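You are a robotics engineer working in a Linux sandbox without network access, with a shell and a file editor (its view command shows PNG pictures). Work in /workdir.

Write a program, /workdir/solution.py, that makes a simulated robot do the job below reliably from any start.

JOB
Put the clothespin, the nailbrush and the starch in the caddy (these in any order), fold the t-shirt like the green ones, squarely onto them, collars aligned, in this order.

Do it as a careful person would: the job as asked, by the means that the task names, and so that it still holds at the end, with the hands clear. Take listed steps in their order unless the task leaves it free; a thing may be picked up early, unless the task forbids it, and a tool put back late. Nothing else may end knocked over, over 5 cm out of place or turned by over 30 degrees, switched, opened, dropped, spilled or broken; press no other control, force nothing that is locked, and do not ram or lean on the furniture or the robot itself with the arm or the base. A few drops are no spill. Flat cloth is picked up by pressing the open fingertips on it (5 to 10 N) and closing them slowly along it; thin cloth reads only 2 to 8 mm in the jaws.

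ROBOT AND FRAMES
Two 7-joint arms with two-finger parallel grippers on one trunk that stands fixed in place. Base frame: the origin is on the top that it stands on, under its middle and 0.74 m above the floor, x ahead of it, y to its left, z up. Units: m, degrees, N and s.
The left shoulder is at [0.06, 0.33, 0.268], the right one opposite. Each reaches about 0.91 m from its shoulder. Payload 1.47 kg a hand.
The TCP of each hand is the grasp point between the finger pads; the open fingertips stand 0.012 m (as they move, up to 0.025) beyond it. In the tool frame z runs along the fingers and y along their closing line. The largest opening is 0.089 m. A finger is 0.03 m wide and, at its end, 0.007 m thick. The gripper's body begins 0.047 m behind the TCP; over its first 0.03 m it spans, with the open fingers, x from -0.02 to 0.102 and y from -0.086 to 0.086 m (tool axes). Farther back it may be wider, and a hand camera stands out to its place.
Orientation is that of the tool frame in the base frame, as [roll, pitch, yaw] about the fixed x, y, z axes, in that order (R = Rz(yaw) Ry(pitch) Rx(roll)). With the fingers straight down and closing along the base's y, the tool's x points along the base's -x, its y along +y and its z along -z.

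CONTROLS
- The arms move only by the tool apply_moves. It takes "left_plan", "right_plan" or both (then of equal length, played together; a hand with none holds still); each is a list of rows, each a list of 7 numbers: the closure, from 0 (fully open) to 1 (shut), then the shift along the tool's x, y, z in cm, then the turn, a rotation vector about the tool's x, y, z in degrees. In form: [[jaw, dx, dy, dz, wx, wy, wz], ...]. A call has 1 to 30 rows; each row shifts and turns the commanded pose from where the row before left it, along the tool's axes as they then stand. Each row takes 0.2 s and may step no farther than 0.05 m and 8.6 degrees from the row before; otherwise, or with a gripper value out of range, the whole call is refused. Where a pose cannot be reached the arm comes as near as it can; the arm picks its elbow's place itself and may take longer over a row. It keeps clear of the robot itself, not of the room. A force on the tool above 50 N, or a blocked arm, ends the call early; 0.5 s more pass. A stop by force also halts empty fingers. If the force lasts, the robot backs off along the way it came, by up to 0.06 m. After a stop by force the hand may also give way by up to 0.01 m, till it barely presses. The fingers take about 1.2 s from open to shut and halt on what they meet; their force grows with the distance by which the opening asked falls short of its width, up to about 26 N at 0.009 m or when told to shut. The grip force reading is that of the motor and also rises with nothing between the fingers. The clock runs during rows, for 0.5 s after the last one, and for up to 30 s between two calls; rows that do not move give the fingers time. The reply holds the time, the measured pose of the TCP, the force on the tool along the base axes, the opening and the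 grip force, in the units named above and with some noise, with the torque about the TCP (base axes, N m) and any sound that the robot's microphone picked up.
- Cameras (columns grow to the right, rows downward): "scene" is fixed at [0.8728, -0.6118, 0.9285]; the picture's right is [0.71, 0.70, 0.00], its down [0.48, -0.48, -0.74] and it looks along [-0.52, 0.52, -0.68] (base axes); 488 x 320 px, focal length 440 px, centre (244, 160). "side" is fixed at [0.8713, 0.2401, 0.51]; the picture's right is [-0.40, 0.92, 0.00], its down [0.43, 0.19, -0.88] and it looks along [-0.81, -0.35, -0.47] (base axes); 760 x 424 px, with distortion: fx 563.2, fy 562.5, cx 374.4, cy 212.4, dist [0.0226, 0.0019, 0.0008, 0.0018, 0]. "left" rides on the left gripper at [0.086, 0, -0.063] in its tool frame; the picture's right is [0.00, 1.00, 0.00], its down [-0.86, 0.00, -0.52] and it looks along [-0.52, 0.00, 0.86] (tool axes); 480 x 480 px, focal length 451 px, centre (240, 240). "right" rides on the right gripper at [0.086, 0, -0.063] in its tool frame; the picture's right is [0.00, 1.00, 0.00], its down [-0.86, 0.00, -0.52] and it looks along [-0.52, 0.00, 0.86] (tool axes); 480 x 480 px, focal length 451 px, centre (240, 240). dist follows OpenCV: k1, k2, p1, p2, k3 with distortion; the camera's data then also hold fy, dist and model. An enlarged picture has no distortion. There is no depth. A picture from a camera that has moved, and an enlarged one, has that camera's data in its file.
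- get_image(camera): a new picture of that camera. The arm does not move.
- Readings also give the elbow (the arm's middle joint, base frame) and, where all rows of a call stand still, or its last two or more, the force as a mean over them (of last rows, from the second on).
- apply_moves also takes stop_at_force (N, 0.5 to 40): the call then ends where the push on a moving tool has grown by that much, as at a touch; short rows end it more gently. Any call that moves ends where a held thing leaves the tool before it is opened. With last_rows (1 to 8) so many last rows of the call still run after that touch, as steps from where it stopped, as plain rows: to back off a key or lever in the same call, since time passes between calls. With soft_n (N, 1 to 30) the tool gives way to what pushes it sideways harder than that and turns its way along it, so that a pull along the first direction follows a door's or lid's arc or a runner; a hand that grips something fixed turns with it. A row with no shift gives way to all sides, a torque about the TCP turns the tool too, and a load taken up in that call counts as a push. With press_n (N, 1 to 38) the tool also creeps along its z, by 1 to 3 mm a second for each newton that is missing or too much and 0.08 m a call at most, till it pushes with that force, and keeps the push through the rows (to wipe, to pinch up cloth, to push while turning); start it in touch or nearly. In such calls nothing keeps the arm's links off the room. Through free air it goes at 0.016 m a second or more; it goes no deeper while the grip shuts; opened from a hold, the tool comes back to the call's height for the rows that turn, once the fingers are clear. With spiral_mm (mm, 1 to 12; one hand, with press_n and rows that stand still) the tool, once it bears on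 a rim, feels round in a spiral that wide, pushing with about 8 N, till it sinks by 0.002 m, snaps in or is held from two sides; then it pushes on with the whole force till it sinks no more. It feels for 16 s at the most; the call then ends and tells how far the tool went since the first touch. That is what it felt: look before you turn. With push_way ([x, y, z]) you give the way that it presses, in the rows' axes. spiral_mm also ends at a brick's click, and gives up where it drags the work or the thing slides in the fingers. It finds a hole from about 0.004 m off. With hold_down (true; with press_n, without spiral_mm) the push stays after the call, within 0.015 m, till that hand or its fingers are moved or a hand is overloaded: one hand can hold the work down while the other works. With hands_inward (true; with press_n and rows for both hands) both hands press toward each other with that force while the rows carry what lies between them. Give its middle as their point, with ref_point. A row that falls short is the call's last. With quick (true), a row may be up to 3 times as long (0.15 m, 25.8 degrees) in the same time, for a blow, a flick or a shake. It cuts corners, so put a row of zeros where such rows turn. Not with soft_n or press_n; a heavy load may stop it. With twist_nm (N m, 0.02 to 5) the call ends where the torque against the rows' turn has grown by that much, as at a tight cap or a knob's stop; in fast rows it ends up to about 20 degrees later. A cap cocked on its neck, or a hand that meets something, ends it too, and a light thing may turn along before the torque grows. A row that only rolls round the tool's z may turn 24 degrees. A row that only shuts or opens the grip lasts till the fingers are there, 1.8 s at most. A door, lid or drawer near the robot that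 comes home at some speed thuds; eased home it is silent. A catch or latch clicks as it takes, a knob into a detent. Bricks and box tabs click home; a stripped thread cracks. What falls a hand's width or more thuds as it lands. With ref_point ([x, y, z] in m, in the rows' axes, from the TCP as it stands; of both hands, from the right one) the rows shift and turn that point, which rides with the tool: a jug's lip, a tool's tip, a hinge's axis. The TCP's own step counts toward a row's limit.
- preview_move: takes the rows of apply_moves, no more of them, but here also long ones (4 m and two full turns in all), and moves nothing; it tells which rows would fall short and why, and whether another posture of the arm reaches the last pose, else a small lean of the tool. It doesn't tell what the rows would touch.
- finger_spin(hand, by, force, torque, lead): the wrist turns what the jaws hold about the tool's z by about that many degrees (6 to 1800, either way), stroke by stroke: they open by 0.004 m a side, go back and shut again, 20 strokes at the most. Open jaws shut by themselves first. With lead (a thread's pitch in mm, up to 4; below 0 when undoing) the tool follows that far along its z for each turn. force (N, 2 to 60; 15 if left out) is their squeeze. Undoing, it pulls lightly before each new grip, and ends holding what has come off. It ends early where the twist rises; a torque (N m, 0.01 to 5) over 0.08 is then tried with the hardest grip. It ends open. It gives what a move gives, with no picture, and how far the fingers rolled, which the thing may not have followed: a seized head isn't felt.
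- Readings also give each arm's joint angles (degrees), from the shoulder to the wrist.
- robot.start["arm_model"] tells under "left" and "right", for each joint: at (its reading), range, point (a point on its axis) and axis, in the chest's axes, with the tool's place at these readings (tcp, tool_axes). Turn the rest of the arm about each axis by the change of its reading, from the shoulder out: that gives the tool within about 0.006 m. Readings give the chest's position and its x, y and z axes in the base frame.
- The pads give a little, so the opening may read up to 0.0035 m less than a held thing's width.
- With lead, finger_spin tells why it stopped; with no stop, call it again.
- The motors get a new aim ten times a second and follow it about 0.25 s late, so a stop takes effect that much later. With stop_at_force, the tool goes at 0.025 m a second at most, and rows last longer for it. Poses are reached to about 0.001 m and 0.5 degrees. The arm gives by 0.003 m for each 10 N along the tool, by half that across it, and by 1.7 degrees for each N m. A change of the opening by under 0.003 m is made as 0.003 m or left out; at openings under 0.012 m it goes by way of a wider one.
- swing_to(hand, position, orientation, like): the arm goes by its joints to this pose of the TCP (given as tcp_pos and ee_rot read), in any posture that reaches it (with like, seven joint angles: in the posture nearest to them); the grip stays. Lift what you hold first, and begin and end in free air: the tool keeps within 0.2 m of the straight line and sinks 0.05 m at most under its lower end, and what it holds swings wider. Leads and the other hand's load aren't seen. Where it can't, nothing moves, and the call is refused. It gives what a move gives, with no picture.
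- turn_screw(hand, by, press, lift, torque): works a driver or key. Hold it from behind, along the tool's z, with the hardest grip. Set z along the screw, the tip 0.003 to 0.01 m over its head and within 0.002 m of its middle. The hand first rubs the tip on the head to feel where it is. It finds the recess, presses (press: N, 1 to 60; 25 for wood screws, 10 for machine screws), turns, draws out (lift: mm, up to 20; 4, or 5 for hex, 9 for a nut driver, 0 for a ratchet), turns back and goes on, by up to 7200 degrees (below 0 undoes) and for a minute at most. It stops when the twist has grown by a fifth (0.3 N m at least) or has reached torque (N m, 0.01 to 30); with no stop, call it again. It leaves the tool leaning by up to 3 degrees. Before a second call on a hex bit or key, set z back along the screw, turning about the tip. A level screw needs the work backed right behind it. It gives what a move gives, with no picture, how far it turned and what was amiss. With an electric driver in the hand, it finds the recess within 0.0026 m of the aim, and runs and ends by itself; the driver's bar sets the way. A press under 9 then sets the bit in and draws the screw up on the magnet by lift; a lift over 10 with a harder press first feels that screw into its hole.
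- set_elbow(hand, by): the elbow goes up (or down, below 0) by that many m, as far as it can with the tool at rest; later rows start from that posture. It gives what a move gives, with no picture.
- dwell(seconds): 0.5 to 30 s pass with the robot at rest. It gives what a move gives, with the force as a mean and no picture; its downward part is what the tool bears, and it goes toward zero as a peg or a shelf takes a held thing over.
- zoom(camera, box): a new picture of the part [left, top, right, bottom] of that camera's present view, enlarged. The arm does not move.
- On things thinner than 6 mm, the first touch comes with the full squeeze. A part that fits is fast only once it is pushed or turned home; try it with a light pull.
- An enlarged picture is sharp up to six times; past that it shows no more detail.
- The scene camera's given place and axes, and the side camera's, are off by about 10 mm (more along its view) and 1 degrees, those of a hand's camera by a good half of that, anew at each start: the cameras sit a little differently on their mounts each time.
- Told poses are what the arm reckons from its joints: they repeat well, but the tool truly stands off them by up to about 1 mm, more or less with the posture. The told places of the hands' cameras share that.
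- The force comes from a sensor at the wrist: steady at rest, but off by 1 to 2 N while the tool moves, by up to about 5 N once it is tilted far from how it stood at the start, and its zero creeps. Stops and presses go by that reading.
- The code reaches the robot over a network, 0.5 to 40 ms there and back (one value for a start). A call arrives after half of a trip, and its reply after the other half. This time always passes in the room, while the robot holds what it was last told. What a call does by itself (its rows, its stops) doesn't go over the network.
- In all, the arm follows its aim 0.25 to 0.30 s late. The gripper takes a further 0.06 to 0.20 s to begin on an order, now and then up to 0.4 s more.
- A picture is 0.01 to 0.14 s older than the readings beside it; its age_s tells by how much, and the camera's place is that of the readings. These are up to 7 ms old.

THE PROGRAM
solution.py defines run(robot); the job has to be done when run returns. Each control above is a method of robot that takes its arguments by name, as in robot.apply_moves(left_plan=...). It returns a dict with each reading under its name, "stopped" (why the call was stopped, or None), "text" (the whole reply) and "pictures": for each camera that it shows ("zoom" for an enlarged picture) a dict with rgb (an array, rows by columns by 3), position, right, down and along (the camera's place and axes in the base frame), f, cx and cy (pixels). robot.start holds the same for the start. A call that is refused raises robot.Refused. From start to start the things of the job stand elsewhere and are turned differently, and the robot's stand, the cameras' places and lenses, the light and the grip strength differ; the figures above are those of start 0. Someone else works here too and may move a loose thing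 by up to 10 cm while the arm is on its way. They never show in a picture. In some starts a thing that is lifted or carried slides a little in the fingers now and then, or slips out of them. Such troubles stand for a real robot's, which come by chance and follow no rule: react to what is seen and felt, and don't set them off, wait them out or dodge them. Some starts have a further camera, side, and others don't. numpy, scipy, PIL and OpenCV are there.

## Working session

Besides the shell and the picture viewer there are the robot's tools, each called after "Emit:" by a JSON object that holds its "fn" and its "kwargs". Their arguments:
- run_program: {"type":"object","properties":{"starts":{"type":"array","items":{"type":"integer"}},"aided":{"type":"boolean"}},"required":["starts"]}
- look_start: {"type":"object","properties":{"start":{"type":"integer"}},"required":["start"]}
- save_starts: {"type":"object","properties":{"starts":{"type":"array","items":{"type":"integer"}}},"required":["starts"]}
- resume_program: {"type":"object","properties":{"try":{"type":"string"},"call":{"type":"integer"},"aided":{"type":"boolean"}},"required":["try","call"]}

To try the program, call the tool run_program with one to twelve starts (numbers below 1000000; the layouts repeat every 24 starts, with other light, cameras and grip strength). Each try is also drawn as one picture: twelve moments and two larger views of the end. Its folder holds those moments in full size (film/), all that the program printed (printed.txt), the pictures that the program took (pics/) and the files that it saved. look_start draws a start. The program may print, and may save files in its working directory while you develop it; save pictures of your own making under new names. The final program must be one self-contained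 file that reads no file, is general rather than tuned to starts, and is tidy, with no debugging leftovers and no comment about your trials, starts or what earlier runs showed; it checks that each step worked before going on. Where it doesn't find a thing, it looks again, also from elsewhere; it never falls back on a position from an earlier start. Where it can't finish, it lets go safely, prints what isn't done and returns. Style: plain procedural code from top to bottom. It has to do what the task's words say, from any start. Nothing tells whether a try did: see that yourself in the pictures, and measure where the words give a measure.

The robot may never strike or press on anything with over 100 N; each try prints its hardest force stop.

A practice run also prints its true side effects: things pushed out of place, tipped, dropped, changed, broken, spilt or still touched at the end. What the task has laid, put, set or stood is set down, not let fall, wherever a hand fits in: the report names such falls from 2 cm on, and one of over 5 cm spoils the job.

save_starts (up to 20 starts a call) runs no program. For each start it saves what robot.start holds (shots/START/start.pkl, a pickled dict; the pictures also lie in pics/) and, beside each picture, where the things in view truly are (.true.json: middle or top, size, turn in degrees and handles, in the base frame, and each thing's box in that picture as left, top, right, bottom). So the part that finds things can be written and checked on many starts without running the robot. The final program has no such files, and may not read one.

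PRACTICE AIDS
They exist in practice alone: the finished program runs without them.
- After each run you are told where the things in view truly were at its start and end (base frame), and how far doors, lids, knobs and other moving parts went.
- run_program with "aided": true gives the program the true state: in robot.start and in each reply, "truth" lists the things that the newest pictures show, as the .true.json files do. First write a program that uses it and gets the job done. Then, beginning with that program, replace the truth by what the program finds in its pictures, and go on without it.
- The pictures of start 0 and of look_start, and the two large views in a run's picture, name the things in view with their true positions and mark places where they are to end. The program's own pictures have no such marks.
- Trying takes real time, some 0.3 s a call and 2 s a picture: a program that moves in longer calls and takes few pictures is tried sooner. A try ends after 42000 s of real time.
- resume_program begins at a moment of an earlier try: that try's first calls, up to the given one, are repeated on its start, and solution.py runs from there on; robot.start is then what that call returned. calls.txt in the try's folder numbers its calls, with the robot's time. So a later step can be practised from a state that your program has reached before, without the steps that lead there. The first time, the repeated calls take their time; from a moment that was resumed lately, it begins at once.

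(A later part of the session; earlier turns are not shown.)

```bash
cd /workdir && cat src/a_head.py src/b_move.py
```

```text
import heapq
import itertools

import cv2
import numpy as np
from scipy.ndimage import gaussian_filter1d, uniform_filter1d
from scipy.optimize import least_squares
from scipy.spatial.transform import Rotation

LEFT, RIGHT = HANDS = ("left", "right")
SHOULDER = {LEFT: np.array([0.06, 0.33]), RIGHT: np.array([0.06, -0.33])}
SHOULDER_Z = 0.268
MAST = np.array([-0.02, 0.0])
CAMERA_IN_TOOL = np.array([0.086, 0.0, -0.063])
FINGERS_DOWN = Rotation.from_euler("xyz", [180, 0, 180], degrees=True)
MAX_OPENING = 0.089
TIP = 0.025  # the fingertips stand this far beyond the TCP at small openings

# Length, width and height of the rigid things.
SIZE = {
    "starch": (0.066, 0.036, 0.026),
    "nailbrush": (0.078, 0.030, 0.024),
    "clothespin": (0.085, 0.022, 0.016),
    "caddy": (0.150, 0.135, 0.042),
    "pile": (0.218, 0.184, 0.038),
}

# The robot, its last readings, the openings asked and the camera mount errors.
state = {}


# ---------------------------------------------------------------- geometry

def unit(v):
    return np.asarray(v, float) / max(np.linalg.norm(v), 1e-9)


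def direction(degrees):
    return np.array([np.cos(np.radians(degrees)), np.sin(np.radians(degrees))])


def angle_of(v):
    return np.degrees(np.arctan2(v[1], v[0]))


def left_of(v):
    return np.array([-v[1], v[0]])


def distance(a, b):
    return float(np.linalg.norm(np.asarray(a)[:2] - np.asarray(b)[:2]))


def box_along(points, axis):
    """Middle, length and width of the box round the points that lies along axis."""
    axes = np.array([axis, left_of(axis)])
    low, high = (points @ axes.T).min(0), (points @ axes.T).max(0)
    return (low + high) / 2 @ axes, *(high - low)


def tightest_axis(points):
    """The long direction of the smallest rectangle round the points."""
    _, (a, b), turn = cv2.minAreaRect(np.float32(points * 1000))
    return direction(turn if a > b else turn + 90)


def area_of(polygon):
    return cv2.contourArea(np.float32(polygon))


def depth_in(polygon, point):
    """Distance of the point from the polygon's edge, below zero outside."""
    return cv2.pointPolygonTest(np.float32(polygon * 1000), tuple(map(float, point[:2] * 1000)), True) / 1000


# ---------------------------------------------------------------- arm poses
# A pose is [x, y, z, yaw, lean x, lean y, opening]. The yaw is not wrapped, since the wrist cannot
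# turn through its stop; the jaws close across it and the camera sits on its back side. The lean is
# the way, in degrees, in which the fingers point off the vertical.

class NotDone(Exception):
    """A step could not be done."""


def attitude(pose):
    lean = Rotation.from_rotvec([pose[5], -pose[4], 0], degrees=True)
    return lean * Rotation.from_euler("z", pose[3], degrees=True) * FINGERS_DOWN


def fingers_of(pose):
    """The direction in which the fingers point."""
    lean = np.radians(np.hypot(*pose[4:6]))
    return np.append(np.sin(lean) * unit(pose[4:6]), -np.cos(lean))


def bearing(hand, point):
    """Direction from the shoulder to the point; the wrist's stop lies at this yaw."""
    angle = angle_of(np.asarray(point)[:2] - SHOULDER[hand])
    return (angle + 160) % 360 - 160


def pose_now(hand):
    readings = state["readings"]
    place = np.array(readings[hand + "_tcp_pos"], float)
    turn = Rotation.from_euler("xyz", readings[hand + "_ee_rot"], degrees=True)
    fingers = turn.apply([0, 0, 1])
    lean = unit(fingers[:2]) * np.degrees(np.arccos(np.clip(-fingers[2], -1, 1)))
    yaw = (attitude([0, 0, 0, 0, *lean]) * FINGERS_DOWN.inv()).inv() * turn * FINGERS_DOWN.inv()
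    yaw = yaw.as_rotvec(degrees=True)[2]
    wrist = readings[hand + "_joint angles"][6] * (1 if hand == LEFT else -1)
    yaw += 360 * np.round((bearing(hand, place) + 180 + wrist - yaw) / 360)
    return np.array([*place, yaw, *lean, state["opening"][hand]])


def in_reach(hand, pose):
    """True where the arm is neither stretched out nor has its elbow far behind the shoulder."""
    fingers = fingers_of(pose)
    flange = pose[:3] - 0.247 * fingers - np.append(SHOULDER[hand], SHOULDER_Z)
    wrist = flange - 0.076 * unit(flange - (flange @ fingers) * fingers)
    span = np.linalg.norm(wrist)
    if not 0.125 < span < 0.615 or np.hypot(*flange[:2]) < 0.188:
        return False
    rise = np.arcsin(wrist[2] / span) + np.arccos((span ** 2 - 0.0346) / (0.595 * span))
    return 0.298 * np.cos(rise) > (-0.15 if hand == LEFT else -0.11)


def pose_at(hand, point, z, yaw, opening, lean=(0, 0), leeway=84):
    """The pose with the fingertips at the point and height, leaning no more than the arm needs."""
    outward = unit(np.asarray(point) - SHOULDER[hand])
    for extra in sorted(range(-min(leeway, 60), leeway + 1, 3), key=abs):
        pose = np.array([*point, z, yaw, *(np.asarray(lean) + extra * outward), opening])
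        pose[:3] -= TIP * fingers_of(pose)
        if in_reach(hand, pose):
            return pose
    raise NotDone(f"the {hand} hand does not reach {np.round(point, 2)}")


def pinch_pose(hand, point, z, yaw, opening, tilt=0):
    """A pose in which both fingertips come down at once: it leans only about the closing line."""
    changes = itertools.product(range(-36, 37, 3), range(-60, 61, 10))
    for extra, turn in sorted(changes, key=lambda change: abs(change[0]) + 0.4 * abs(change[1])):
        rise = 0.015 * abs(np.sin(np.radians(tilt + extra)))
        pose = np.array([*point, z + rise, yaw + turn, *((tilt + extra) * direction(yaw + turn)), opening])
        pose[:3] -= TIP * fingers_of(pose)
        if in_reach(hand, pose) and 15 < pose[3] - bearing(hand, point) < 345:
            return pose
    raise NotDone(f"the {hand} hand does not reach {np.round(point, 2)}")


def wound(hand, point, yaw):
    """The same yaw, within the wrist's range."""
    return bearing(hand, point) + (yaw - bearing(hand, point)) % 360


def half_turns(hand, stations):
    """The half turns to add to the yaws of (point, yaw) stations to keep the wrist off its stop."""
    wrist = [yaw - bearing(hand, point) for point, yaw in stations]
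    return 180 * round(1 - (max(wrist) + min(wrist)) / 360)


def eye_pose(hand, point, z, yaw):
    """The pose in which the hand's camera stands over the point and looks straight down."""
    pose = np.array([*point, z, wound(hand, point, yaw), *(-31 * direction(yaw)), MAX_OPENING])
    pose[:3] -= attitude(pose).apply(CAMERA_IN_TOOL)
    return pose


def changed(pose, rise=0.0, opening=None, shift=(0, 0)):
    return np.array([*(pose[:2] + shift), pose[2] + rise, *pose[3:6], pose[6] if opening is None else opening])


# ---------------------------------------------------------------- moving

def row_between(a, b):
    back = attitude(a).inv()
    closure = np.clip(1 - b[6] / MAX_OPENING, 0, 1)
    return [float(v) for v in (closure, *back.apply(b[:3] - a[:3]) * 100, *(back * attitude(b)).as_rotvec(degrees=True))]


def move(*legs, step=0.045, **options):
    """Go through legs, each a dict of a pose for one hand or both. True if nothing ended the move early."""
    hands = [hand for hand in HANDS if any(hand in leg for leg in legs)]
    paths = {hand: [pose_now(hand)] for hand in hands}
    if step > 0.05:
        options["quick"] = True
    for leg in legs:
        ends = {hand: leg.get(hand, paths[hand][-1]) for hand in hands}
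        gaps = {hand: ends[hand] - paths[hand][-1] for hand in hands}
        rows = max(max(np.linalg.norm(gap[:3]) / step,
                       (abs(gap[3]) + np.linalg.norm(gap[4:6])) / (20 if step > 0.05 else 8.2)) for gap in gaps.values())
        rows = max(1, int(np.ceil(rows)))
        for hand in hands:
            paths[hand] += [ends[hand] - np.append(gaps[hand][:6], 0) * k / rows for k in range(rows)[::-1]]
    for first in range(0, len(paths[hands[0]]) - 1, 30):
        parts = {hand: path[first:first + 31] for hand, path in paths.items()}
        plans = {hand + "_plan": list(map(row_between, part, part[1:])) for hand, part in parts.items()}
        reply = state["readings"] = state["robot"].apply_moves(**plans, **options)
        state["opening"].update({hand: part[-1][6] for hand, part in parts.items()})
        report(reply, hands, len(parts[hands[0]]) - 1)  # DEV
        if reply["stopped"] or "short by" in reply["text"]:
            return False
    return True


def carry(*legs, **options):
    if not move(*legs, **options):
        raise NotDone(f"a move ended early ({state['readings']['stopped'] or 'out of reach'})")


def travel(hand, pose):
    """Take the hand to the pose through free air, with the elbow upright. True if it got there."""
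    if tips_now(hand)[2] < 0.13:
        move({hand: changed(pose_now(hand), 0.14 - tips_now(hand)[2])}, step=0.1)
    high, side = changed(pose, max(0, 0.165 - pose[2])), 1 if hand == LEFT else -1
    heading = bearing(hand, high[:3] - 0.247 * fingers_of(high))
    upright = [-side * heading, -10, 0, 110, 0, 80, side * (high[3] - heading - 180)]
    try:
        state["readings"] = state["robot"].swing_to(hand=hand, position=high[:3].tolist(), like=list(map(float, upright)),
                                                    orientation=attitude(high).as_euler("xyz", degrees=True).tolist())
        log("  swung", hand, np.round(upright), state["readings"][hand + "_joint angles"], state["readings"]["time_s"], state["readings"]["stopped"] or "", (pose_now(hand) - high)[:6].round(3))  # DEV
    except state["robot"].Refused as refusal:
        log("refused", hand, high.round(2), refusal)  # DEV
        move({hand: high}, step=0.12)
    gap = np.abs(pose - pose_now(hand))
    return max(gap[:3].max(), gap[3:6].max() / 1000, gap[6]) < 0.003 or move({hand: pose})


def opening_of(hand):
    return state["readings"][hand + "_opening"]


def tips_now(hand):
    pose = pose_now(hand)
    return pose[:3] + TIP * fingers_of(pose)


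def park(hand):
    side = 1 if hand == LEFT else -1
    travel(hand, pose_at(hand, (0.4, 0.45 * side), 0.22, 180 - 60 * side, MAX_OPENING))
```

```bash
cd /workdir && cat src/c_see.py src/e_shapes.py
```

```text
# ---------------------------------------------------------------- pictures

def table_colour(hand, colours):
    """The table's colour as this camera renders it: the commonest nearly grey one in all its pictures."""
    some = colours[::12, ::12].reshape(-1, 3)
    some = some[(np.abs(some[:, :2] - (-0.1, 0.1)).max(1) < 0.3) & (some[:, 2] > 4.2)]
    seen = state["greys"][hand] = np.vstack([state["greys"][hand], some])
    counts, reds, blues = np.histogram2d(*seen[:, :2].T, bins=24, range=((-0.4, 0.2), (-0.2, 0.4)))
    red, blue = np.unravel_index(cv2.GaussianBlur(counts, (0, 0), 1).argmax(), counts.shape)
    return np.median(seen[np.hypot(*(seen[:, :2] - (reds[red] + 0.012, blues[blue] + 0.012)).T) < 0.06], axis=0)


def colour_masks(hand, rgb):
    """Masks of the known colours, judged against the table's."""
    logs = np.log(cv2.GaussianBlur(np.float32(rgb), (0, 0), 0.8) + 2)
    colours = np.dstack([logs[..., 0] - logs[..., 1], logs[..., 2] - logs[..., 1], logs[..., 1]])
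    red, blue, light = np.moveaxis(colours - table_colour(hand, colours), 2, 0)
    masks = {
        "table": (np.hypot(red, blue) < 0.11) & (light > -0.5),
        "yellow": (blue < -0.66) & (red > 0.05) & (red < 0.6 - 0.6 * (blue + 1)) & (red < -0.6 * blue),
        "sun": (blue < -0.58) & (red > 0.7) & (red < -1.9 * blue),
        "teal": (red < -0.2) & (blue > -0.3) & (blue < -0.05),
        "pile": (red < -0.12) & (blue < -0.38),
        "caddy": (red > 0.72) & (blue > -0.5 * red) & (blue < -0.1),
        "starch": (blue + 0.6 * red > 0.075) & (red < 0.2) & (blue > 0.02),
        "starch in the shade": (blue + 0.6 * red > 0.075) & (red < 0.2) & (blue > 0.14),
        "clothespin": (red > 0.25) & (blue > -0.03 - 0.06 * red) & (light > -1.1),
        "nailbrush": (red > 0.2) & (blue < -0.22) & (blue < -0.6 * red) & (blue > -2 * red),
    }
    masks = {name: np.uint8(mask & (light > -1.9)) for name, mask in masks.items()}
    shirt = cv2.erode(masks["yellow"] | masks["sun"], np.ones((9, 9)))
    masks["nailbrush"] &= 1 - cv2.dilate(shirt, np.ones((19, 19)))  # the shirt's blurred edge has its colour
    return masks


def look(hand):
    view = dict(state["robot"].get_image(camera=hand)["pictures"][hand], hand=hand)
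    view["masks"] = colour_masks(hand, view["rgb"])
    return view


def look_down(hand, point, z):
    """A picture from straight above the point."""
    for yaw in sorted(bearing(hand, point) + np.arange(40, 321, 20), key=lambda yaw: abs(yaw - pose_now(hand)[3])):
        if in_reach(hand, eye_pose(hand, point, z, yaw)):
            travel(hand, eye_pose(hand, point, z, yaw))
            break
    return look(hand)


def camera(view, mount=None):
    """Place and axes of the view's camera, corrected for how it sits on its mount."""
    mount = state["mount"][view["hand"]] if mount is None else mount
    axes = np.array([view["right"], view["down"], view["along"]], float).T
    return np.array(view["position"]) + axes @ mount[:3], axes @ Rotation.from_rotvec(mount[3:]).as_matrix()


def pixel_rays(view, pixels):
    centre = np.array([view["cx"], view["cy"]]) - 0.5
    return np.column_stack([(pixels - centre) / view["f"], np.ones(len(pixels))])


def on_plane(view, pixels, z):
    place, axes = camera(view)
    rays = pixel_rays(view, pixels) @ axes.T
    return place[:2] + rays[:, :2] * (place[2] - z) / np.maximum(-rays[:, 2:], 0.05)


def share_of_table_round(view, contour):
    inner, outer = (cv2.drawContours(np.zeros_like(view["masks"]["table"]), [contour], 0, 1, t) for t in (9, 21))
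    cv2.drawContours(inner, [contour], 0, 1, -1)
    return view["masks"]["table"][outer > inner].sum() / max(1, (outer > inner).sum())


def outlines(view, mask, z, bridge=0.0, on_table=0.0):
    """Outlines of a mask's patches on the plane at height z, the largest first."""
    mask = cv2.medianBlur(mask, 3)
    size = 2 * int(bridge / 2 * view["f"] / (view["position"][2] - z)) + 1
    disc = cv2.getStructuringElement(cv2.MORPH_ELLIPSE, (size, size))
    contours, _ = cv2.findContours(cv2.morphologyEx(mask, cv2.MORPH_CLOSE, disc),
                                   cv2.RETR_EXTERNAL, cv2.CHAIN_APPROX_NONE)
    contours = [c for c in contours if len(c) > 30 and share_of_table_round(view, c) >= on_table]
    return sorted((on_plane(view, c[:, 0], z) for c in contours), key=area_of, reverse=True)


def find_thing(view, name, slack=0.02):
    """Middle and long axis of the patch that has this thing's colour and size, or None."""
    length, width, height = SIZE[name]
    z = height if name in ("caddy", "pile") else height / 2
    best = None
    bridges = {"clothespin": [0.004], "nailbrush": [0.016, 0.006]}.get(name, [0.016])
    masks = [mask for colour, mask in view["masks"].items() if colour.startswith(name)]
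    for outline in (found for mask in masks for gap in bridges for found in outlines(view, mask, z, gap, on_table=0.3)):
        axis = tightest_axis(outline)
        if name == "clothespin":
            hull = cv2.convexHull(np.float32(outline * 1000))
            m = cv2.moments(hull)
            axis = direction(np.degrees(np.arctan2(2 * m["mu11"], m["mu20"] - m["mu02"])) / 2)
        middle, a, b = box_along(outline, axis)
        misfit = max(abs(a - length), abs(b - width))
        if misfit < slack and area_of(outline) > 0.4 * length * width and distance(middle, MAST) > 0.1:
            best, slack = dict(middle=middle, axis=axis, outline=outline, misfit=misfit), misfit
    return best


def shirt_mask(view):
    return view["masks"]["yellow"] | view["masks"]["sun"] | view["masks"]["teal"]


def shirt_outline(view, z=0.004, bridge=0.006):
    found = outlines(view, shirt_mask(view), z, bridge)
    return found[0] if found and area_of(found[0]) > 0.004 else None


# ---------------------------------------------------------------- camera mounts

def plan_picture(view, corner, cell=0.0015, size=(800, 520)):
    """The view's fine detail as seen from above on a common grid, and the map from that grid to its pixels."""
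    place, axes = camera(view)
    lens = np.array([[view["f"], 0, view["cx"] - 0.5], [0, view["f"], view["cy"] - 0.5], [0, 0, 1]])
    grid = lens @ axes.T @ np.array([[0, cell, 0], [cell, 0, 0], np.append(corner, 0.02) - place]).T
    free = np.ones(view["rgb"].shape[:2], np.uint8)
    free[310:, :100] = free[310:, 380:] = 0
    free, grey = (cv2.warpPerspective(image, grid, size, flags=cv2.WARP_INVERSE_MAP | cv2.INTER_LINEAR)
                  for image in (free, np.log(np.float32(view["rgb"]).sum(2) + 30)))
    detail = cv2.GaussianBlur(grey, (0, 0), 0.8) - cv2.GaussianBlur(grey, (0, 0), 5)
    return detail, cv2.erode(free, np.ones((31, 31)), borderValue=0), grid


def matched_pixels(plan_a, plan_b, patch=10, search=18):
    """Pixels of the same spots in two views."""
    (a, free_a, grid_a), (b, free_b, grid_b) = plan_a, plan_b
    mask = np.pad((free_a & free_b)[30:-30, 30:-30], 30)
    corners = cv2.goodFeaturesToTrack(a, 60, 0.02, 7, mask=mask, blockSize=7)
    pairs, wide = [], patch + search
    for col, row in [] if corners is None else corners[:, 0].astype(int):
        fit = cv2.matchTemplate(b[row - wide:row + wide + 1, col - wide:col + wide + 1],
                                a[row - patch:row + patch + 1, col - patch:col + patch + 1], cv2.TM_CCOEFF_NORMED)
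        y, x = np.unravel_index(fit.argmax(), fit.shape)
        if fit[y, x] > 0.8 and 0 < min(x, y) and max(x, y) < 2 * search:
            fine = [(c - a_) / (4 * b_ - 2 * a_ - 2 * c + 1e-9) for a_, b_, c in (fit[y, x - 1:x + 2], fit[y - 1:y + 2, x])]
            pairs.append([grid_a @ [col, row, 1], grid_b @ [col + x - search + fine[0], row + y - search + fine[1], 1]])
    pairs = np.array(pairs).reshape(-1, 2, 3)
    return pairs[:, 0, :2] / pairs[:, 0, 2:], pairs[:, 1, :2] / pairs[:, 1, 2:]


def calibrate(views):
    """Find the mount errors of both hand cameras with which the rays to matched spots meet."""
    plans = [plan_picture(view, (-0.12, -0.6)) for view in views]
    matches = []
    for i, j in itertools.combinations(range(len(views)), 2):
        a, b = matched_pixels(plans[i], plans[j])
        matches.append((i, j, pixel_rays(views[i], a), pixel_rays(views[j], b)))
    usual = np.array([0.004, 0.004, 0.007, 0.009, 0.009, 0.009])

    def misses(errors):
        mounts = dict(zip(HANDS, errors.reshape(2, 6) * usual))
        cameras = [camera(view, mounts[view["hand"]]) for view in views]
        gaps = []
        for i, j, a, b in matches:
            across = np.cross(a @ cameras[i][1].T, b @ cameras[j][1].T)
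            gaps.append(across @ (cameras[i][0] - cameras[j][0]) / np.linalg.norm(across, axis=1) / 0.001)
        gaps = np.concatenate(gaps)
        return np.append(gaps / (1 + gaps ** 2) ** softness, errors)

    errors = np.zeros(12)
    for softness in (0.25, 0.4):
        errors = least_squares(misses, errors).x
    state["mount"] = dict(zip(HANDS, errors.reshape(2, 6) * usual))
    log("mount", {h: (m * [1000, 1000, 1000, 57, 57, 57]).round(1).tolist() for h, m in state["mount"].items()}, sum(len(m[2]) for m in matches))  # DEV


# ---------------------------------------------------------------- shapes of the shirt and the pile
# A frame is [x, y, angle]. A shirt's frame stands on the middle of its near end and points to the collar.

def mirrored(half):
    half = np.array(half)
    return np.vstack([half * (1, -1), half[::-1]])


FLAT = mirrored([(0, 0.156), (0.24, 0.161), (0.228, 0.2), (0.312, 0.253), (0.379, 0.135), (0.412, 0.066),
                 (0.425, 0.053), (0.414, 0.01)])
FOLDED = mirrored([(0, 0.084), (0.198, 0.092), (0.208, 0.06), (0.218, 0.05), (0.208, 0.01)])


def axes_of(frame):
    return np.array([direction(frame[2]), direction(frame[2] + 90)])


def placed(frame, points):
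    return frame[:2] + np.asarray(points) @ axes_of(frame)


def in_frame(frame, points):
    return (points - frame[:2]) @ axes_of(frame).T


def evenly(outline, step):
    """The outline, anticlockwise, as points at equal steps."""
    if cv2.contourArea(np.float32(outline), True) < 0:
        outline = outline[::-1]
    ring = np.vstack([outline, outline[:1]])
    gone = np.append(0, np.cumsum(np.linalg.norm(np.diff(ring, axis=0), axis=1)))
    return np.column_stack([np.interp(np.arange(0, gone[-1], step), gone, ring[:, k]) for k in (0, 1)])


def gaps_to(polygon, points):
    """Distances of the points from the polygon's edge."""
    edges = np.roll(polygon, -1, 0) - polygon
    offsets = points[:, None] - polygon
    share = np.clip((offsets * edges).sum(2) / ((edges ** 2).sum(1) + 1e-12), 0, 1)
    return np.linalg.norm(offsets - share[..., None] * edges, axis=2).min(1)


def depths_in(convex, points):
    """How deep the points lie in an anticlockwise convex polygon, below zero outside."""
    inward = np.array([left_of(unit(edge)) for edge in np.roll(convex, -1, 0) - convex])
    return (points @ inward.T - (convex * inward).sum(1)).min(1)


def fit_frame(outline, shape, guess):
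    """The frame near the guess in which the shape matches the outline, and the mean gap that is left."""
    points, frame = evenly(outline, 0.006), np.array(guess, float)
    for softness in (0.02, 0.004):
        frame = least_squares(lambda f: gaps_to(shape, in_frame(f, points)), frame, loss="cauchy",
                              f_scale=softness, x_scale=(0.01, 0.01, 3)).x
    return frame, gaps_to(shape, in_frame(frame, points)).mean()


def folded_frame(outline):
    """The frame of a folded shirt, told by the collar's two tips."""
    middle, axis = box_along(outline, tightest_axis(outline))[0], angle_of(tightest_axis(outline))
    guesses = [(*(middle - 0.109 * direction(turn)), turn) for turn in axis + np.arange(0, 360, 90)]
    return np.array(min(guesses, key=lambda guess: fit_frame(outline, FOLDED, guess)[1]))


def covered_share(outline, frame, along, across):
    """How much of a rectangle in the frame lies within the outline."""
    spots = placed(frame, list(itertools.product(np.linspace(*along, 14), np.linspace(*across, 14))))
    return np.mean([depth_in(outline, spot) > 0 for spot in spots])


def last_inside(outline, point, way):
    """Where the line from a point within the outline leaves it."""
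    while depth_in(outline, point) > 0:
        point = point + 0.001 * way
    return point


def neck_of(outline, frame):
    """The point midway between the collar's two tips, or None where they do not stand out."""
    local = in_frame(frame, evenly(outline, 0.001))
    acrosses = np.arange(-0.12, 0.1201, 0.002)
    reach = np.array([local[np.abs(local[:, 1] - across) < 0.004, 0].max(initial=-1) for across in acrosses])
    reach = np.maximum(reach, reach.max() - 0.04)
    rises = sum(np.roll(reach, 25 * side) - (np.roll(reach, 13 * side) + np.roll(reach, 35 * side)) / 2 for side in (1, -1))
    rises = np.where(np.abs(acrosses) < 0.051, gaussian_filter1d(rises, 1.5), 0)
    k = rises.argmax()
    return placed(frame, ((reach[k - 25] + reach[k + 25]) / 2, acrosses[k])) if rises[k] > 0.011 else None


def toward(frame, neck):
    """The frame turned so that it points at the neck."""
    return frame if neck is None else np.append(frame[:2], angle_of(neck - frame[:2]))


def on_near_end(outline, frame):
    """The frame moved to the middle of the outline's near end."""
    inside = placed(frame, (in_frame(frame, outline)[:, 0].min() + 0.05, 0))
    ahead, left = axes_of(frame)
    middle = (last_inside(outline, inside, left) + last_inside(outline, inside, -left)) / 2
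    ends = [last_inside(outline, middle + across * left, -ahead) for across in (-0.055, -0.03, 0.03, 0.055)]
    return np.append(np.mean(ends, axis=0), frame[2])


def inward_at(outline, tip):
    """The direction from a corner into the cloth, and the share of a small disc round it that is cloth."""
    disc = [radius * direction(turn) for radius in (0.012, 0.019, 0.025) for turn in range(0, 360, 6)]
    cloth = [step for step in disc if depth_in(outline, tip + step) > 0]
    return unit(np.sum(cloth, axis=0) if cloth else outline.mean(0) - tip), len(cloth) / len(disc)


def stitch_scores(view, points):
    """For points of an outline, a millimetre apart, how dark a line of stitches runs 12 mm inside it."""
    ahead = np.roll(points, -12, 0) - np.roll(points, 12, 0)
    inward = ahead[:, ::-1] * (-1, 1) / np.linalg.norm(ahead, axis=1)[:, None]
    band = points + np.arange(0, 0.02, 0.001)[:, None, None] * inward
    place, axes = camera(view)
    rays = (np.dstack([band, np.full(band.shape[:2], 0.004)]) - place) @ axes
    pixels = np.float32(rays[..., :2] / rays[..., 2:] * view["f"] + (view["cx"] - 0.5, view["cy"] - 0.5))
    light = cv2.remap(np.log(np.float32(view["rgb"][..., 1]) + 5), pixels, None, cv2.INTER_CUBIC)
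    light = uniform_filter1d(light, 50, axis=1, mode="wrap")
    return np.max([np.minimum(light[k - 5:k - 3].mean(0), light[k + 4:k + 6].mean(0)) - light[k - 1:k + 2].mean(0)
                   for k in range(9, 14)], axis=0)


def stitched_edges(view, outline):
    """The outline's runs without a sharp turn, anticlockwise, as (start, end, length, stitch score)."""
    points = evenly(gaussian_filter1d(outline, 1.5, axis=0, mode="wrap"), 0.001)
    scores, edges = stitch_scores(view, points), []
    corners = cv2.approxPolyDP(np.float32(points * 1000), 4, True)[:, 0] / 1000
    corners = sorted(np.linalg.norm(points - corner, axis=1).argmin() for corner in corners)
    for first, last in itertools.permutations(corners, 2):
        run = np.arange(first, last + len(points) * (last < first) + 1) % len(points)
        if 70 < len(run) < 335 and len(run) < 1150 * distance(points[first], points[last]):
            slopes = np.unwrap(angle_of((points[run[20:]] - points[run[:-20]]).T), period=360)
            if np.abs(slopes[20:] - slopes[:-20]).max() < 28 and np.ptp(slopes) < 50:
                edges.append((points[first], points[last], len(run) / 1000, np.median(scores[run][20:-20])))
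    return edges


def find_hem(view, outline):
    """The two ends of the hem where it is a part of the outline, or None."""
    hems = [(a, b) for a, b, length, score in stitched_edges(view, outline)
            if length > 0.25 and score > (0.018 if 0.295 < length < 0.325 else 0.03)]
    return max(hems, key=lambda ends: distance(*ends), default=None)


def corners_of(outline):
    return cv2.convexHull(cv2.approxPolyDP(np.float32(outline * 1000), 4, True))[:, 0] / 1000


def cuff_edges(view, outline):
    return [(a, b) for a, b, length, score in stitched_edges(view, outline) if length < 0.125 and 0.035 < score < 0.115]


def find_cuffs(view, outline):
    """The corner of a sleeve that sticks out and the corner farthest from it, which is the other cuff's, or None."""
    def hemmed_in(ends):
        frame, width = np.append(ends[0], angle_of(ends[1] - ends[0])), distance(*ends)
        return sum(covered_share(outline, frame, (start, start + 0.015), (0.015, 0.035)) for start in (-0.027, width + 0.012))

    cuff = min((ends for ends in cuff_edges(view, outline) if hemmed_in(ends) < 1.1), key=hemmed_in, default=())
    pairs = [pair for pair in itertools.product(cuff, corners_of(outline)) if distance(*pair) > 0.3]
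    return max(pairs, key=lambda pair: distance(*pair), default=None)


def free_corners(view, outline, favourite=None):
    """The outline's corners, first those that are sharp, belong to a cuff and lie near the right arm or a favourite."""
    cuff_ends = [end for ends in cuff_edges(view, outline) for end in ends]
    goal, cuff_bonus = (SHOULDER[RIGHT], 0.15) if favourite is None else (favourite, 0.4)
    return sorted(corners_of(outline), key=lambda corner: inward_at(outline, corner)[1] + 0.8 * distance(corner, goal)
                  - cuff_bonus * any(distance(corner, end) < 0.012 for end in cuff_ends))


def shows_print(view):
    return bool([found for found in outlines(view, view["masks"]["teal"], 0.004)
                 if area_of(found) > 0.002 and depth_in(shirt_outline(view), found.mean(0)) > 0])


# ---------------------------------------------------------------- room to work in

def table_outline(views):
    patches = [outlines(view, cv2.erode(view["masks"]["table"], np.ones((5, 5))), 0.0) for view in views]
    points = np.vstack([patch for found in patches for patch in found if area_of(patch) > 0.02])
    return cv2.approxPolyDP(cv2.convexHull(np.float32(points * 1000)), 3, True)[:, 0] / 1000


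def footprint(thing, name):
    corners = np.array([(1, 1), (-1, 1), (-1, -1), (1, -1)]) * SIZE[name][:2] / 2
    return placed(np.append(thing["middle"], angle_of(thing["axis"])), corners)


def robot_footprints():
    ring = np.array([direction(turn) for turn in range(0, 360, 20)])
    return [MAST + 0.05 * ring, *(base + 0.065 * ring for base in SHOULDER.values())]


def plan_room():
    """Where the spread shirt lies best, and the shift of the caddy that makes room for it."""
    table, bases = state["table"], np.array([SHOULDER[LEFT], SHOULDER[RIGHT]])
    fixed = [footprint(state["pile"], "pile"), *robot_footprints()]
    rim, caddy_rim = evenly(FLAT, 0.02), evenly(footprint(state["caddy"], "caddy"), 0.03)
    swept_area = np.vstack([rim, rim + (0.06, 0), *(rim[::3] * (1, share) for share in (0.2, 0.45, 0.7))])

    def faults(plan):
        caddy = footprint(state["caddy"], "caddy") + plan[3:]
        cloth, swept = placed(plan, rim), placed(plan, swept_area)
        hem = placed(plan, [(0.012, across) for across in (0.14, 0.06, -0.06, -0.14)])
        cuffs = placed(plan, [(0.3, 0.25), (0.3, -0.25)])
        return np.maximum(0, np.concatenate([
            depths_in(caddy, swept) + 0.03,
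            0.1 * (depths_in(caddy, swept) + 0.075),
            *(depths_in(obstacle, swept) + 0.02 for obstacle in fixed),
            *(3 * (depths_in(obstacle, caddy_rim + plan[3:]) + 0.025) for obstacle in fixed),
            3 * (0.015 - depths_in(table, caddy)),
            0.5 * (0.015 - depths_in(table, cloth)),
            3 * (0.03 - depths_in(table, np.vstack([hem, cuffs]))),
            4 * (0.13 - np.linalg.norm(hem - MAST, axis=1)),
            0.1 * (0.17 - np.linalg.norm(hem - MAST, axis=1)),
            2 * (0.16 - np.linalg.norm(hem[[0, -1]] - bases, axis=1)),
            [0.007 * abs(plan[2]), 0.15 * abs(plan[1]), 0.015 * np.linalg.norm(plan[3:])]]))

    fits = [least_squares(faults, (0.13, 0.01, 1, *shift), x_scale=(0.01, 0.01, 3, 0.01, 0.01), max_nfev=40)
            for shift in ((0, -0.01), (-0.05, -0.12), (0, -0.25))]
    plan = min(fits, key=lambda fit: fit.cost).x
    return plan[:3], plan[3:]
```

```bash
cd /workdir && cat src/d_items.py src/dev.py src/x014.py
```

```text
# ---------------------------------------------------------------- the three things and the caddy

# Each thing's place in the caddy (along and across it), the side of it that the jaws span,
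# and how far from its middle it is taken.
SLOTS = {
    "nailbrush": ((-0.027, -0.026), 0.030, 0.015),
    "clothespin": ((-0.024, 0.028), 0.022, 0.015),
    "starch": ((0.045, 0.0), 0.066, 0.0),
}
LOOKOUTS = [(0.38, -0.15), (0.38, -0.45), (0.42, 0.05)]
PILE_LOOKOUTS = [(0.33, 0.3), (0.25, 0.58), (-0.05, 0.58)]


def look_from(point):
    travel(RIGHT, eye_pose(RIGHT, point, 0.58, 270))
    return look(RIGHT)


def search(name, near, tries):
    """Look for a thing from above, first from the lookout nearest to a point, and at each try from elsewhere."""
    for point in sorted(LOOKOUTS, key=lambda lookout: distance(lookout, near)):
        found = find_thing(look_from(point + min(0.06, 0.03 * tries) * direction(110 * tries)), name, slack=0.016)
        if found:
            return found
    return None


def slot_in(caddy, name):
    """The thing's place in the caddy and the hand's yaw there, with the camera away from the shoulder."""
    outward = caddy["axis"] * np.sign(caddy["axis"] @ (caddy["middle"] - SHOULDER[RIGHT]))
    along, across = SLOTS[name][0]
    point = caddy["middle"] + along * outward + across * left_of(outward)
    return point, wound(RIGHT, point, angle_of(-outward))


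def grip_pose(name, middle, yaw, z, opening, tilt):
    point = middle - SLOTS[name][2] * direction(yaw)
    return pose_at(RIGHT, point, z + 0.015 * np.sin(np.radians(tilt)), yaw, opening, tilt * direction(yaw))


def holds(name):
    return opening_of(RIGHT) > SLOTS[name][1] - 0.012


def nudge(name, middle):
    """Draw a thing that leaves no room for the fingers away from the caddy, with the fingertips on its top."""
    top = changed(pose_now(RIGHT), opening=0)
    top[:3] = *middle, SIZE[name][2] + TIP
    move({RIGHT: changed(pose_now(RIGHT), 0.04)}, {RIGHT: changed(top, 0.06)})
    move({RIGHT: changed(top, 0.01)})
    move({RIGHT: changed(top, -0.006)}, stop_at_force=3)
    move({RIGHT: changed(pose_now(RIGHT), shift=0.03 * unit(middle - state["caddy"]["middle"]))}, step=0.008, press_n=3)


def pick(name, thing, tilt):
    """Take the thing, looking at it again on the way down. True if it is in the hand."""
    span = SLOTS[name][1]
    wide = span + 0.02
    for z in (0.16, 0.06, 0.06, 0.06):
        yaw = angle_of(thing["axis"]) + (90 if name == "starch" else 0)
        yaw += half_turns(RIGHT, [(thing["middle"], yaw)])
        aim = thing["middle"]
        move({RIGHT: pose_at(RIGHT, aim, z, yaw, wide)}, step=0.12)
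        thing = find_thing(look(RIGHT), name, slack=0.028)
        if thing is None:
            return False
        if z < 0.1 and distance(thing["middle"], aim) < 0.006:
            break
    yaw += (angle_of(thing["axis"]) + (90 if name == "starch" else 0) - yaw + 90) % 180 - 90
    log("pick", name, thing["middle"].round(4), round(angle_of(thing["axis"]), 1), truth(name))  # DEV
    low = grip_pose(name, thing["middle"], yaw, 0.003 if span < 0.05 else 0.0, wide, tilt)
    move({RIGHT: changed(low, 0.035)})
    if move({RIGHT: low}, stop_at_force=8):
        move({RIGHT: changed(low, opening=span - 0.005 if name == "starch" else 0)})
    else:
        nudge(name, thing["middle"])
    move({RIGHT: changed(pose_now(RIGHT), 0.1)})
    return state["opening"][RIGHT] < wide and holds(name)


def set_in(name, caddy, tilt):
    """Lower the held thing into the caddy until it stands, and let go. True if it was set down there."""
    point, yaw = slot_in(caddy, name)
    shut = state["opening"][RIGHT]
    floor = 0.004 + (0.003 if SLOTS[name][1] < 0.05 else 0.0)
    for shift in ((0, 0), (0.01, 0), (-0.01, 0), (0, 0.01), (0, -0.01), None):
        aim = caddy["middle"] if shift is None else point + shift[0] * direction(yaw) + shift[1] * direction(yaw + 90)
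        low = grip_pose(name, aim, yaw, floor - 0.001, shut, tilt)
        if tips_now(RIGHT)[2] > 0.08:
            move({RIGHT: changed(low, 0.1)})
        move({RIGHT: changed(low, 0.052)})
        if not holds(name):
            return False
        move({RIGHT: low}, stop_at_force=5)
        if pose_now(RIGHT)[2] < low[2] + 0.013 or shift is None:
            break
        move({RIGHT: changed(pose_now(RIGHT), 0.02)})
    here = changed(pose_now(RIGHT), opening=opening_of(RIGHT) + 0.008)
    move({RIGHT: here}, {RIGHT: here}, {RIGHT: changed(here, 0.1)})
    return True


def look_at_caddy(near=None):
    """Find the caddy again, and name the things that do not show in it."""
    for point in (state["caddy"]["middle"] if near is None else near, *LOOKOUTS):
        view = look_from((max(point[0], 0.33), point[1]))
        caddy = find_thing(view, "caddy")
        if caddy:
            state["caddy"] = caddy
            inside = {name: sum(area_of(patch) for patch in outlines(view, view["masks"][name], 0.025, 0.008)
                                if depth_in(footprint(caddy, "caddy"), patch.mean(0)) > 0.008) for name in SLOTS}
            log("inside", {name: round(inside[name] / SIZE[name][0] / SIZE[name][1], 2) for name in SLOTS})  # DEV
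            return [name for name in SLOTS if inside[name] < 0.15 * SIZE[name][0] * SIZE[name][1]]
    raise NotDone("the caddy is not to be seen")


def fill_caddy():
    """Put the things in one by one, each until it shows in the caddy or is gone from the table."""
    missing = look_at_caddy()
    for name in SLOTS:
        set_down = False
        for tries in itertools.count():
            thing = name in missing and search(name, state["caddy"]["middle"] + (0.1, 0), tries)
            if name not in missing or set_down and not thing:
                break
            if tries == 6:
                raise NotDone(f"the {name} is not in the caddy")
            tilt = 15 if distance(state["caddy"]["middle"], SHOULDER[RIGHT]) < 0.24 else 0
            set_down = thing and pick(name, thing, tilt) and set_in(name, state["caddy"], tilt)
            missing = look_at_caddy()


def slide_caddy(target):
    """Take the caddy by the rim of a wall and slide it over the table to the target."""
    for _ in range(4):
        caddy = state["caddy"]
        shift = target - caddy["middle"]
        if np.linalg.norm(shift) < 0.012:
            return
        walls = [(caddy["middle"] + side * (size / 2 - 0.002) * axis, axis) for side in (1, -1)
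                 for size, axis in zip(SIZE["caddy"], (caddy["axis"], left_of(caddy["axis"])))]
        point, across = max(walls, key=lambda wall: min(distance(wall[0] + k * shift, SHOULDER[RIGHT]) for k in (0, 1)))
        yaw = angle_of(across) + 90
        yaw += half_turns(RIGHT, [(point, yaw), (point + shift, yaw)])
        low = pinch_pose(RIGHT, point, 0.033, yaw, 0.03)
        travel(RIGHT, changed(low, 0.1))
        move({RIGHT: changed(low, 0.02)})
        if move({RIGHT: low}, stop_at_force=5):
            move({RIGHT: changed(low, opening=0)})
            move({RIGHT: changed(low, 0.001, 0, shift)}, step=0.015)
        here = changed(pose_now(RIGHT), opening=0.024)
        move({RIGHT: here}, {RIGHT: changed(here, 0.1)})
        look_at_caddy(target)
        log("slid", target.round(3), state["caddy"]["middle"].round(3), truth("caddy"))  # DEV
    raise NotDone("the caddy does not slide to its place")


def look_at_pile(points):
    """Find the pile from above one of the points, and its frame from right above it."""
    for point in points:
        pile = find_thing(look_down(LEFT, point, 0.5), "pile", slack=0.035)
        if pile and distance(pile["middle"], point) > 0.04:
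            pile = find_thing(look_down(LEFT, pile["middle"], 0.5), "pile", slack=0.035)
        if pile:
            state["pile"] = dict(pile, frame=folded_frame(pile["outline"]))
            log("pile", state["pile"]["frame"].round(3), pile["middle"].round(3), round(pile["misfit"], 3), truth("folded green t-shirt"))  # DEV
            return
    raise NotDone("the pile is not to be seen")


def survey():
    """Look over the table with both hand cameras, calibrate them, and find the caddy and the pile."""
    move({LEFT: eye_pose(LEFT, (0.38, 0.55), 0.58, 90), RIGHT: eye_pose(RIGHT, (0.38, -0.15), 0.58, 270)}, step=0.12)
    views = [look(LEFT), look(RIGHT)]
    move({LEFT: eye_pose(LEFT, (0.36, 0.15), 0.6, 90), RIGHT: eye_pose(RIGHT, (0.38, -0.45), 0.58, 270)}, step=0.12)
    views += [look(LEFT), look(RIGHT)]
    heaps = [outline for outline in (shirt_outline(view, 0.02) for view in views) if outline is not None]
    heap = max(heaps, key=area_of).mean(0) if heaps else (0, 0)
    spots = {LEFT: np.array([max(heap[0], 0.33), max(heap[1], 0.1)]), RIGHT: np.array([0.38, min(heap[1] - 0.3, -0.2)])}
    for yaw in (90, 180, 270):
        move({hand: pose_at(hand, spot - 0.08 * direction(yaw), 0.26, wound(hand, spot, yaw), MAX_OPENING)
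              for hand, spot in spots.items()}, step=0.12)
        views += [look(LEFT), look(RIGHT)]
    calibrate(views)
    state["table"] = table_outline(views[:4])
    caddies, piles = ([found for found in (find_thing(view, name, 0.035) for view in views[:4]) if found]
                      for name in ("caddy", "pile"))
    state["caddy"] = min(caddies, key=lambda found: found["misfit"], default=dict(middle=np.array(LOOKOUTS[0])))
    look_at_pile([pile["middle"] for pile in piles] + PILE_LOOKOUTS)
    park(LEFT)


import os, pickle, time, traceback
def log(*a):
    with open('log.txt','a') as f: print(*a,file=f)
def startno(): return int(os.getcwd().split('start')[-1].split('_')[0])
def truth(name='yellow t-shirt'):
    return state.setdefault('truth',{}).get(name)
def keep_truth(r):
    for t in r.get('truth') or []: state.setdefault('truth',{})[t['name']]=t
    g=[(t['centre'],t['yaw']) for t in r.get('truth') or [] if 'green' in t['name']]
    if g: state['greens']=g
def report(r,hs,n):
    t=time.time(); dt=t-state.get('clock',t); state['clock']=t
    log(f"  [{state.get('tag','')}] rows {n} t {r['time_s']} real {dt:.0f}",*[f"{h[0]} {tips_now(h).round(3).tolist()} {pose_now(h)[3:6].round().astype(int).tolist()} F{r[h+'_ft_force']} o{r[h+'_opening']} g{r[h+'_gripper_force']} e{r[h+'_elbow'][0]:.2f}" for h in hs],r['stopped'] or '',*[l[:260] for l in r['text'].split('\n') if 'short' in l or 'sound' in l.lower()])
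def save(r,name):
    state['n']=state.get('n',0)+1
    pickle.dump(dict(r,state={k:v for k,v in state['readings'].items() if k not in('pictures','truth','arm_model')},mount=state['mount']),open(f"{state['n']:02d}_{state.get('tag','')}_{name}.pkl",'wb'))
def look(hand):
    r=state['robot'].get_image(camera=hand); keep_truth(r); save(r,hand)
    view=dict(r['pictures'][hand],hand=hand); view['masks']=colour_masks(hand,view['rgb']); return view
def watch(c,half,name=''):
    for cam in ('scene','side'):
        p=state['robot'].start['pictures'].get(cam)
        if p is None: continue
        d=np.array(c)-p['position']; z=d@p['along']; u=d@p['right']/z*p['f']+p['cx']; v=d@p['down']/z*p['f']+p['cy']; k=half/z*p['f']
        H,W=p['rgb'].shape[:2]; box=[int(max(0,u-k)),int(max(0,v-k)),int(min(W,u+k)),int(min(H,v+k))]
        if box[2]-box[0]>20 and box[3]-box[1]>20:
            try: r=state['robot'].zoom(camera=cam,box=box); keep_truth(r); save(r,name+cam)
            except state['robot'].Refused as e: log('refused',e)
def tag(t): state['tag']=t
V = {}
def variants(robot):
    keep_truth(robot.start); k = startno() // 24 % 4; state["t0"] = time.time()
    V.update(limit=13500, redo=k != 3, keep=True)
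    if k == 3: V["bias"] = -1.3
    log(k, V)
```

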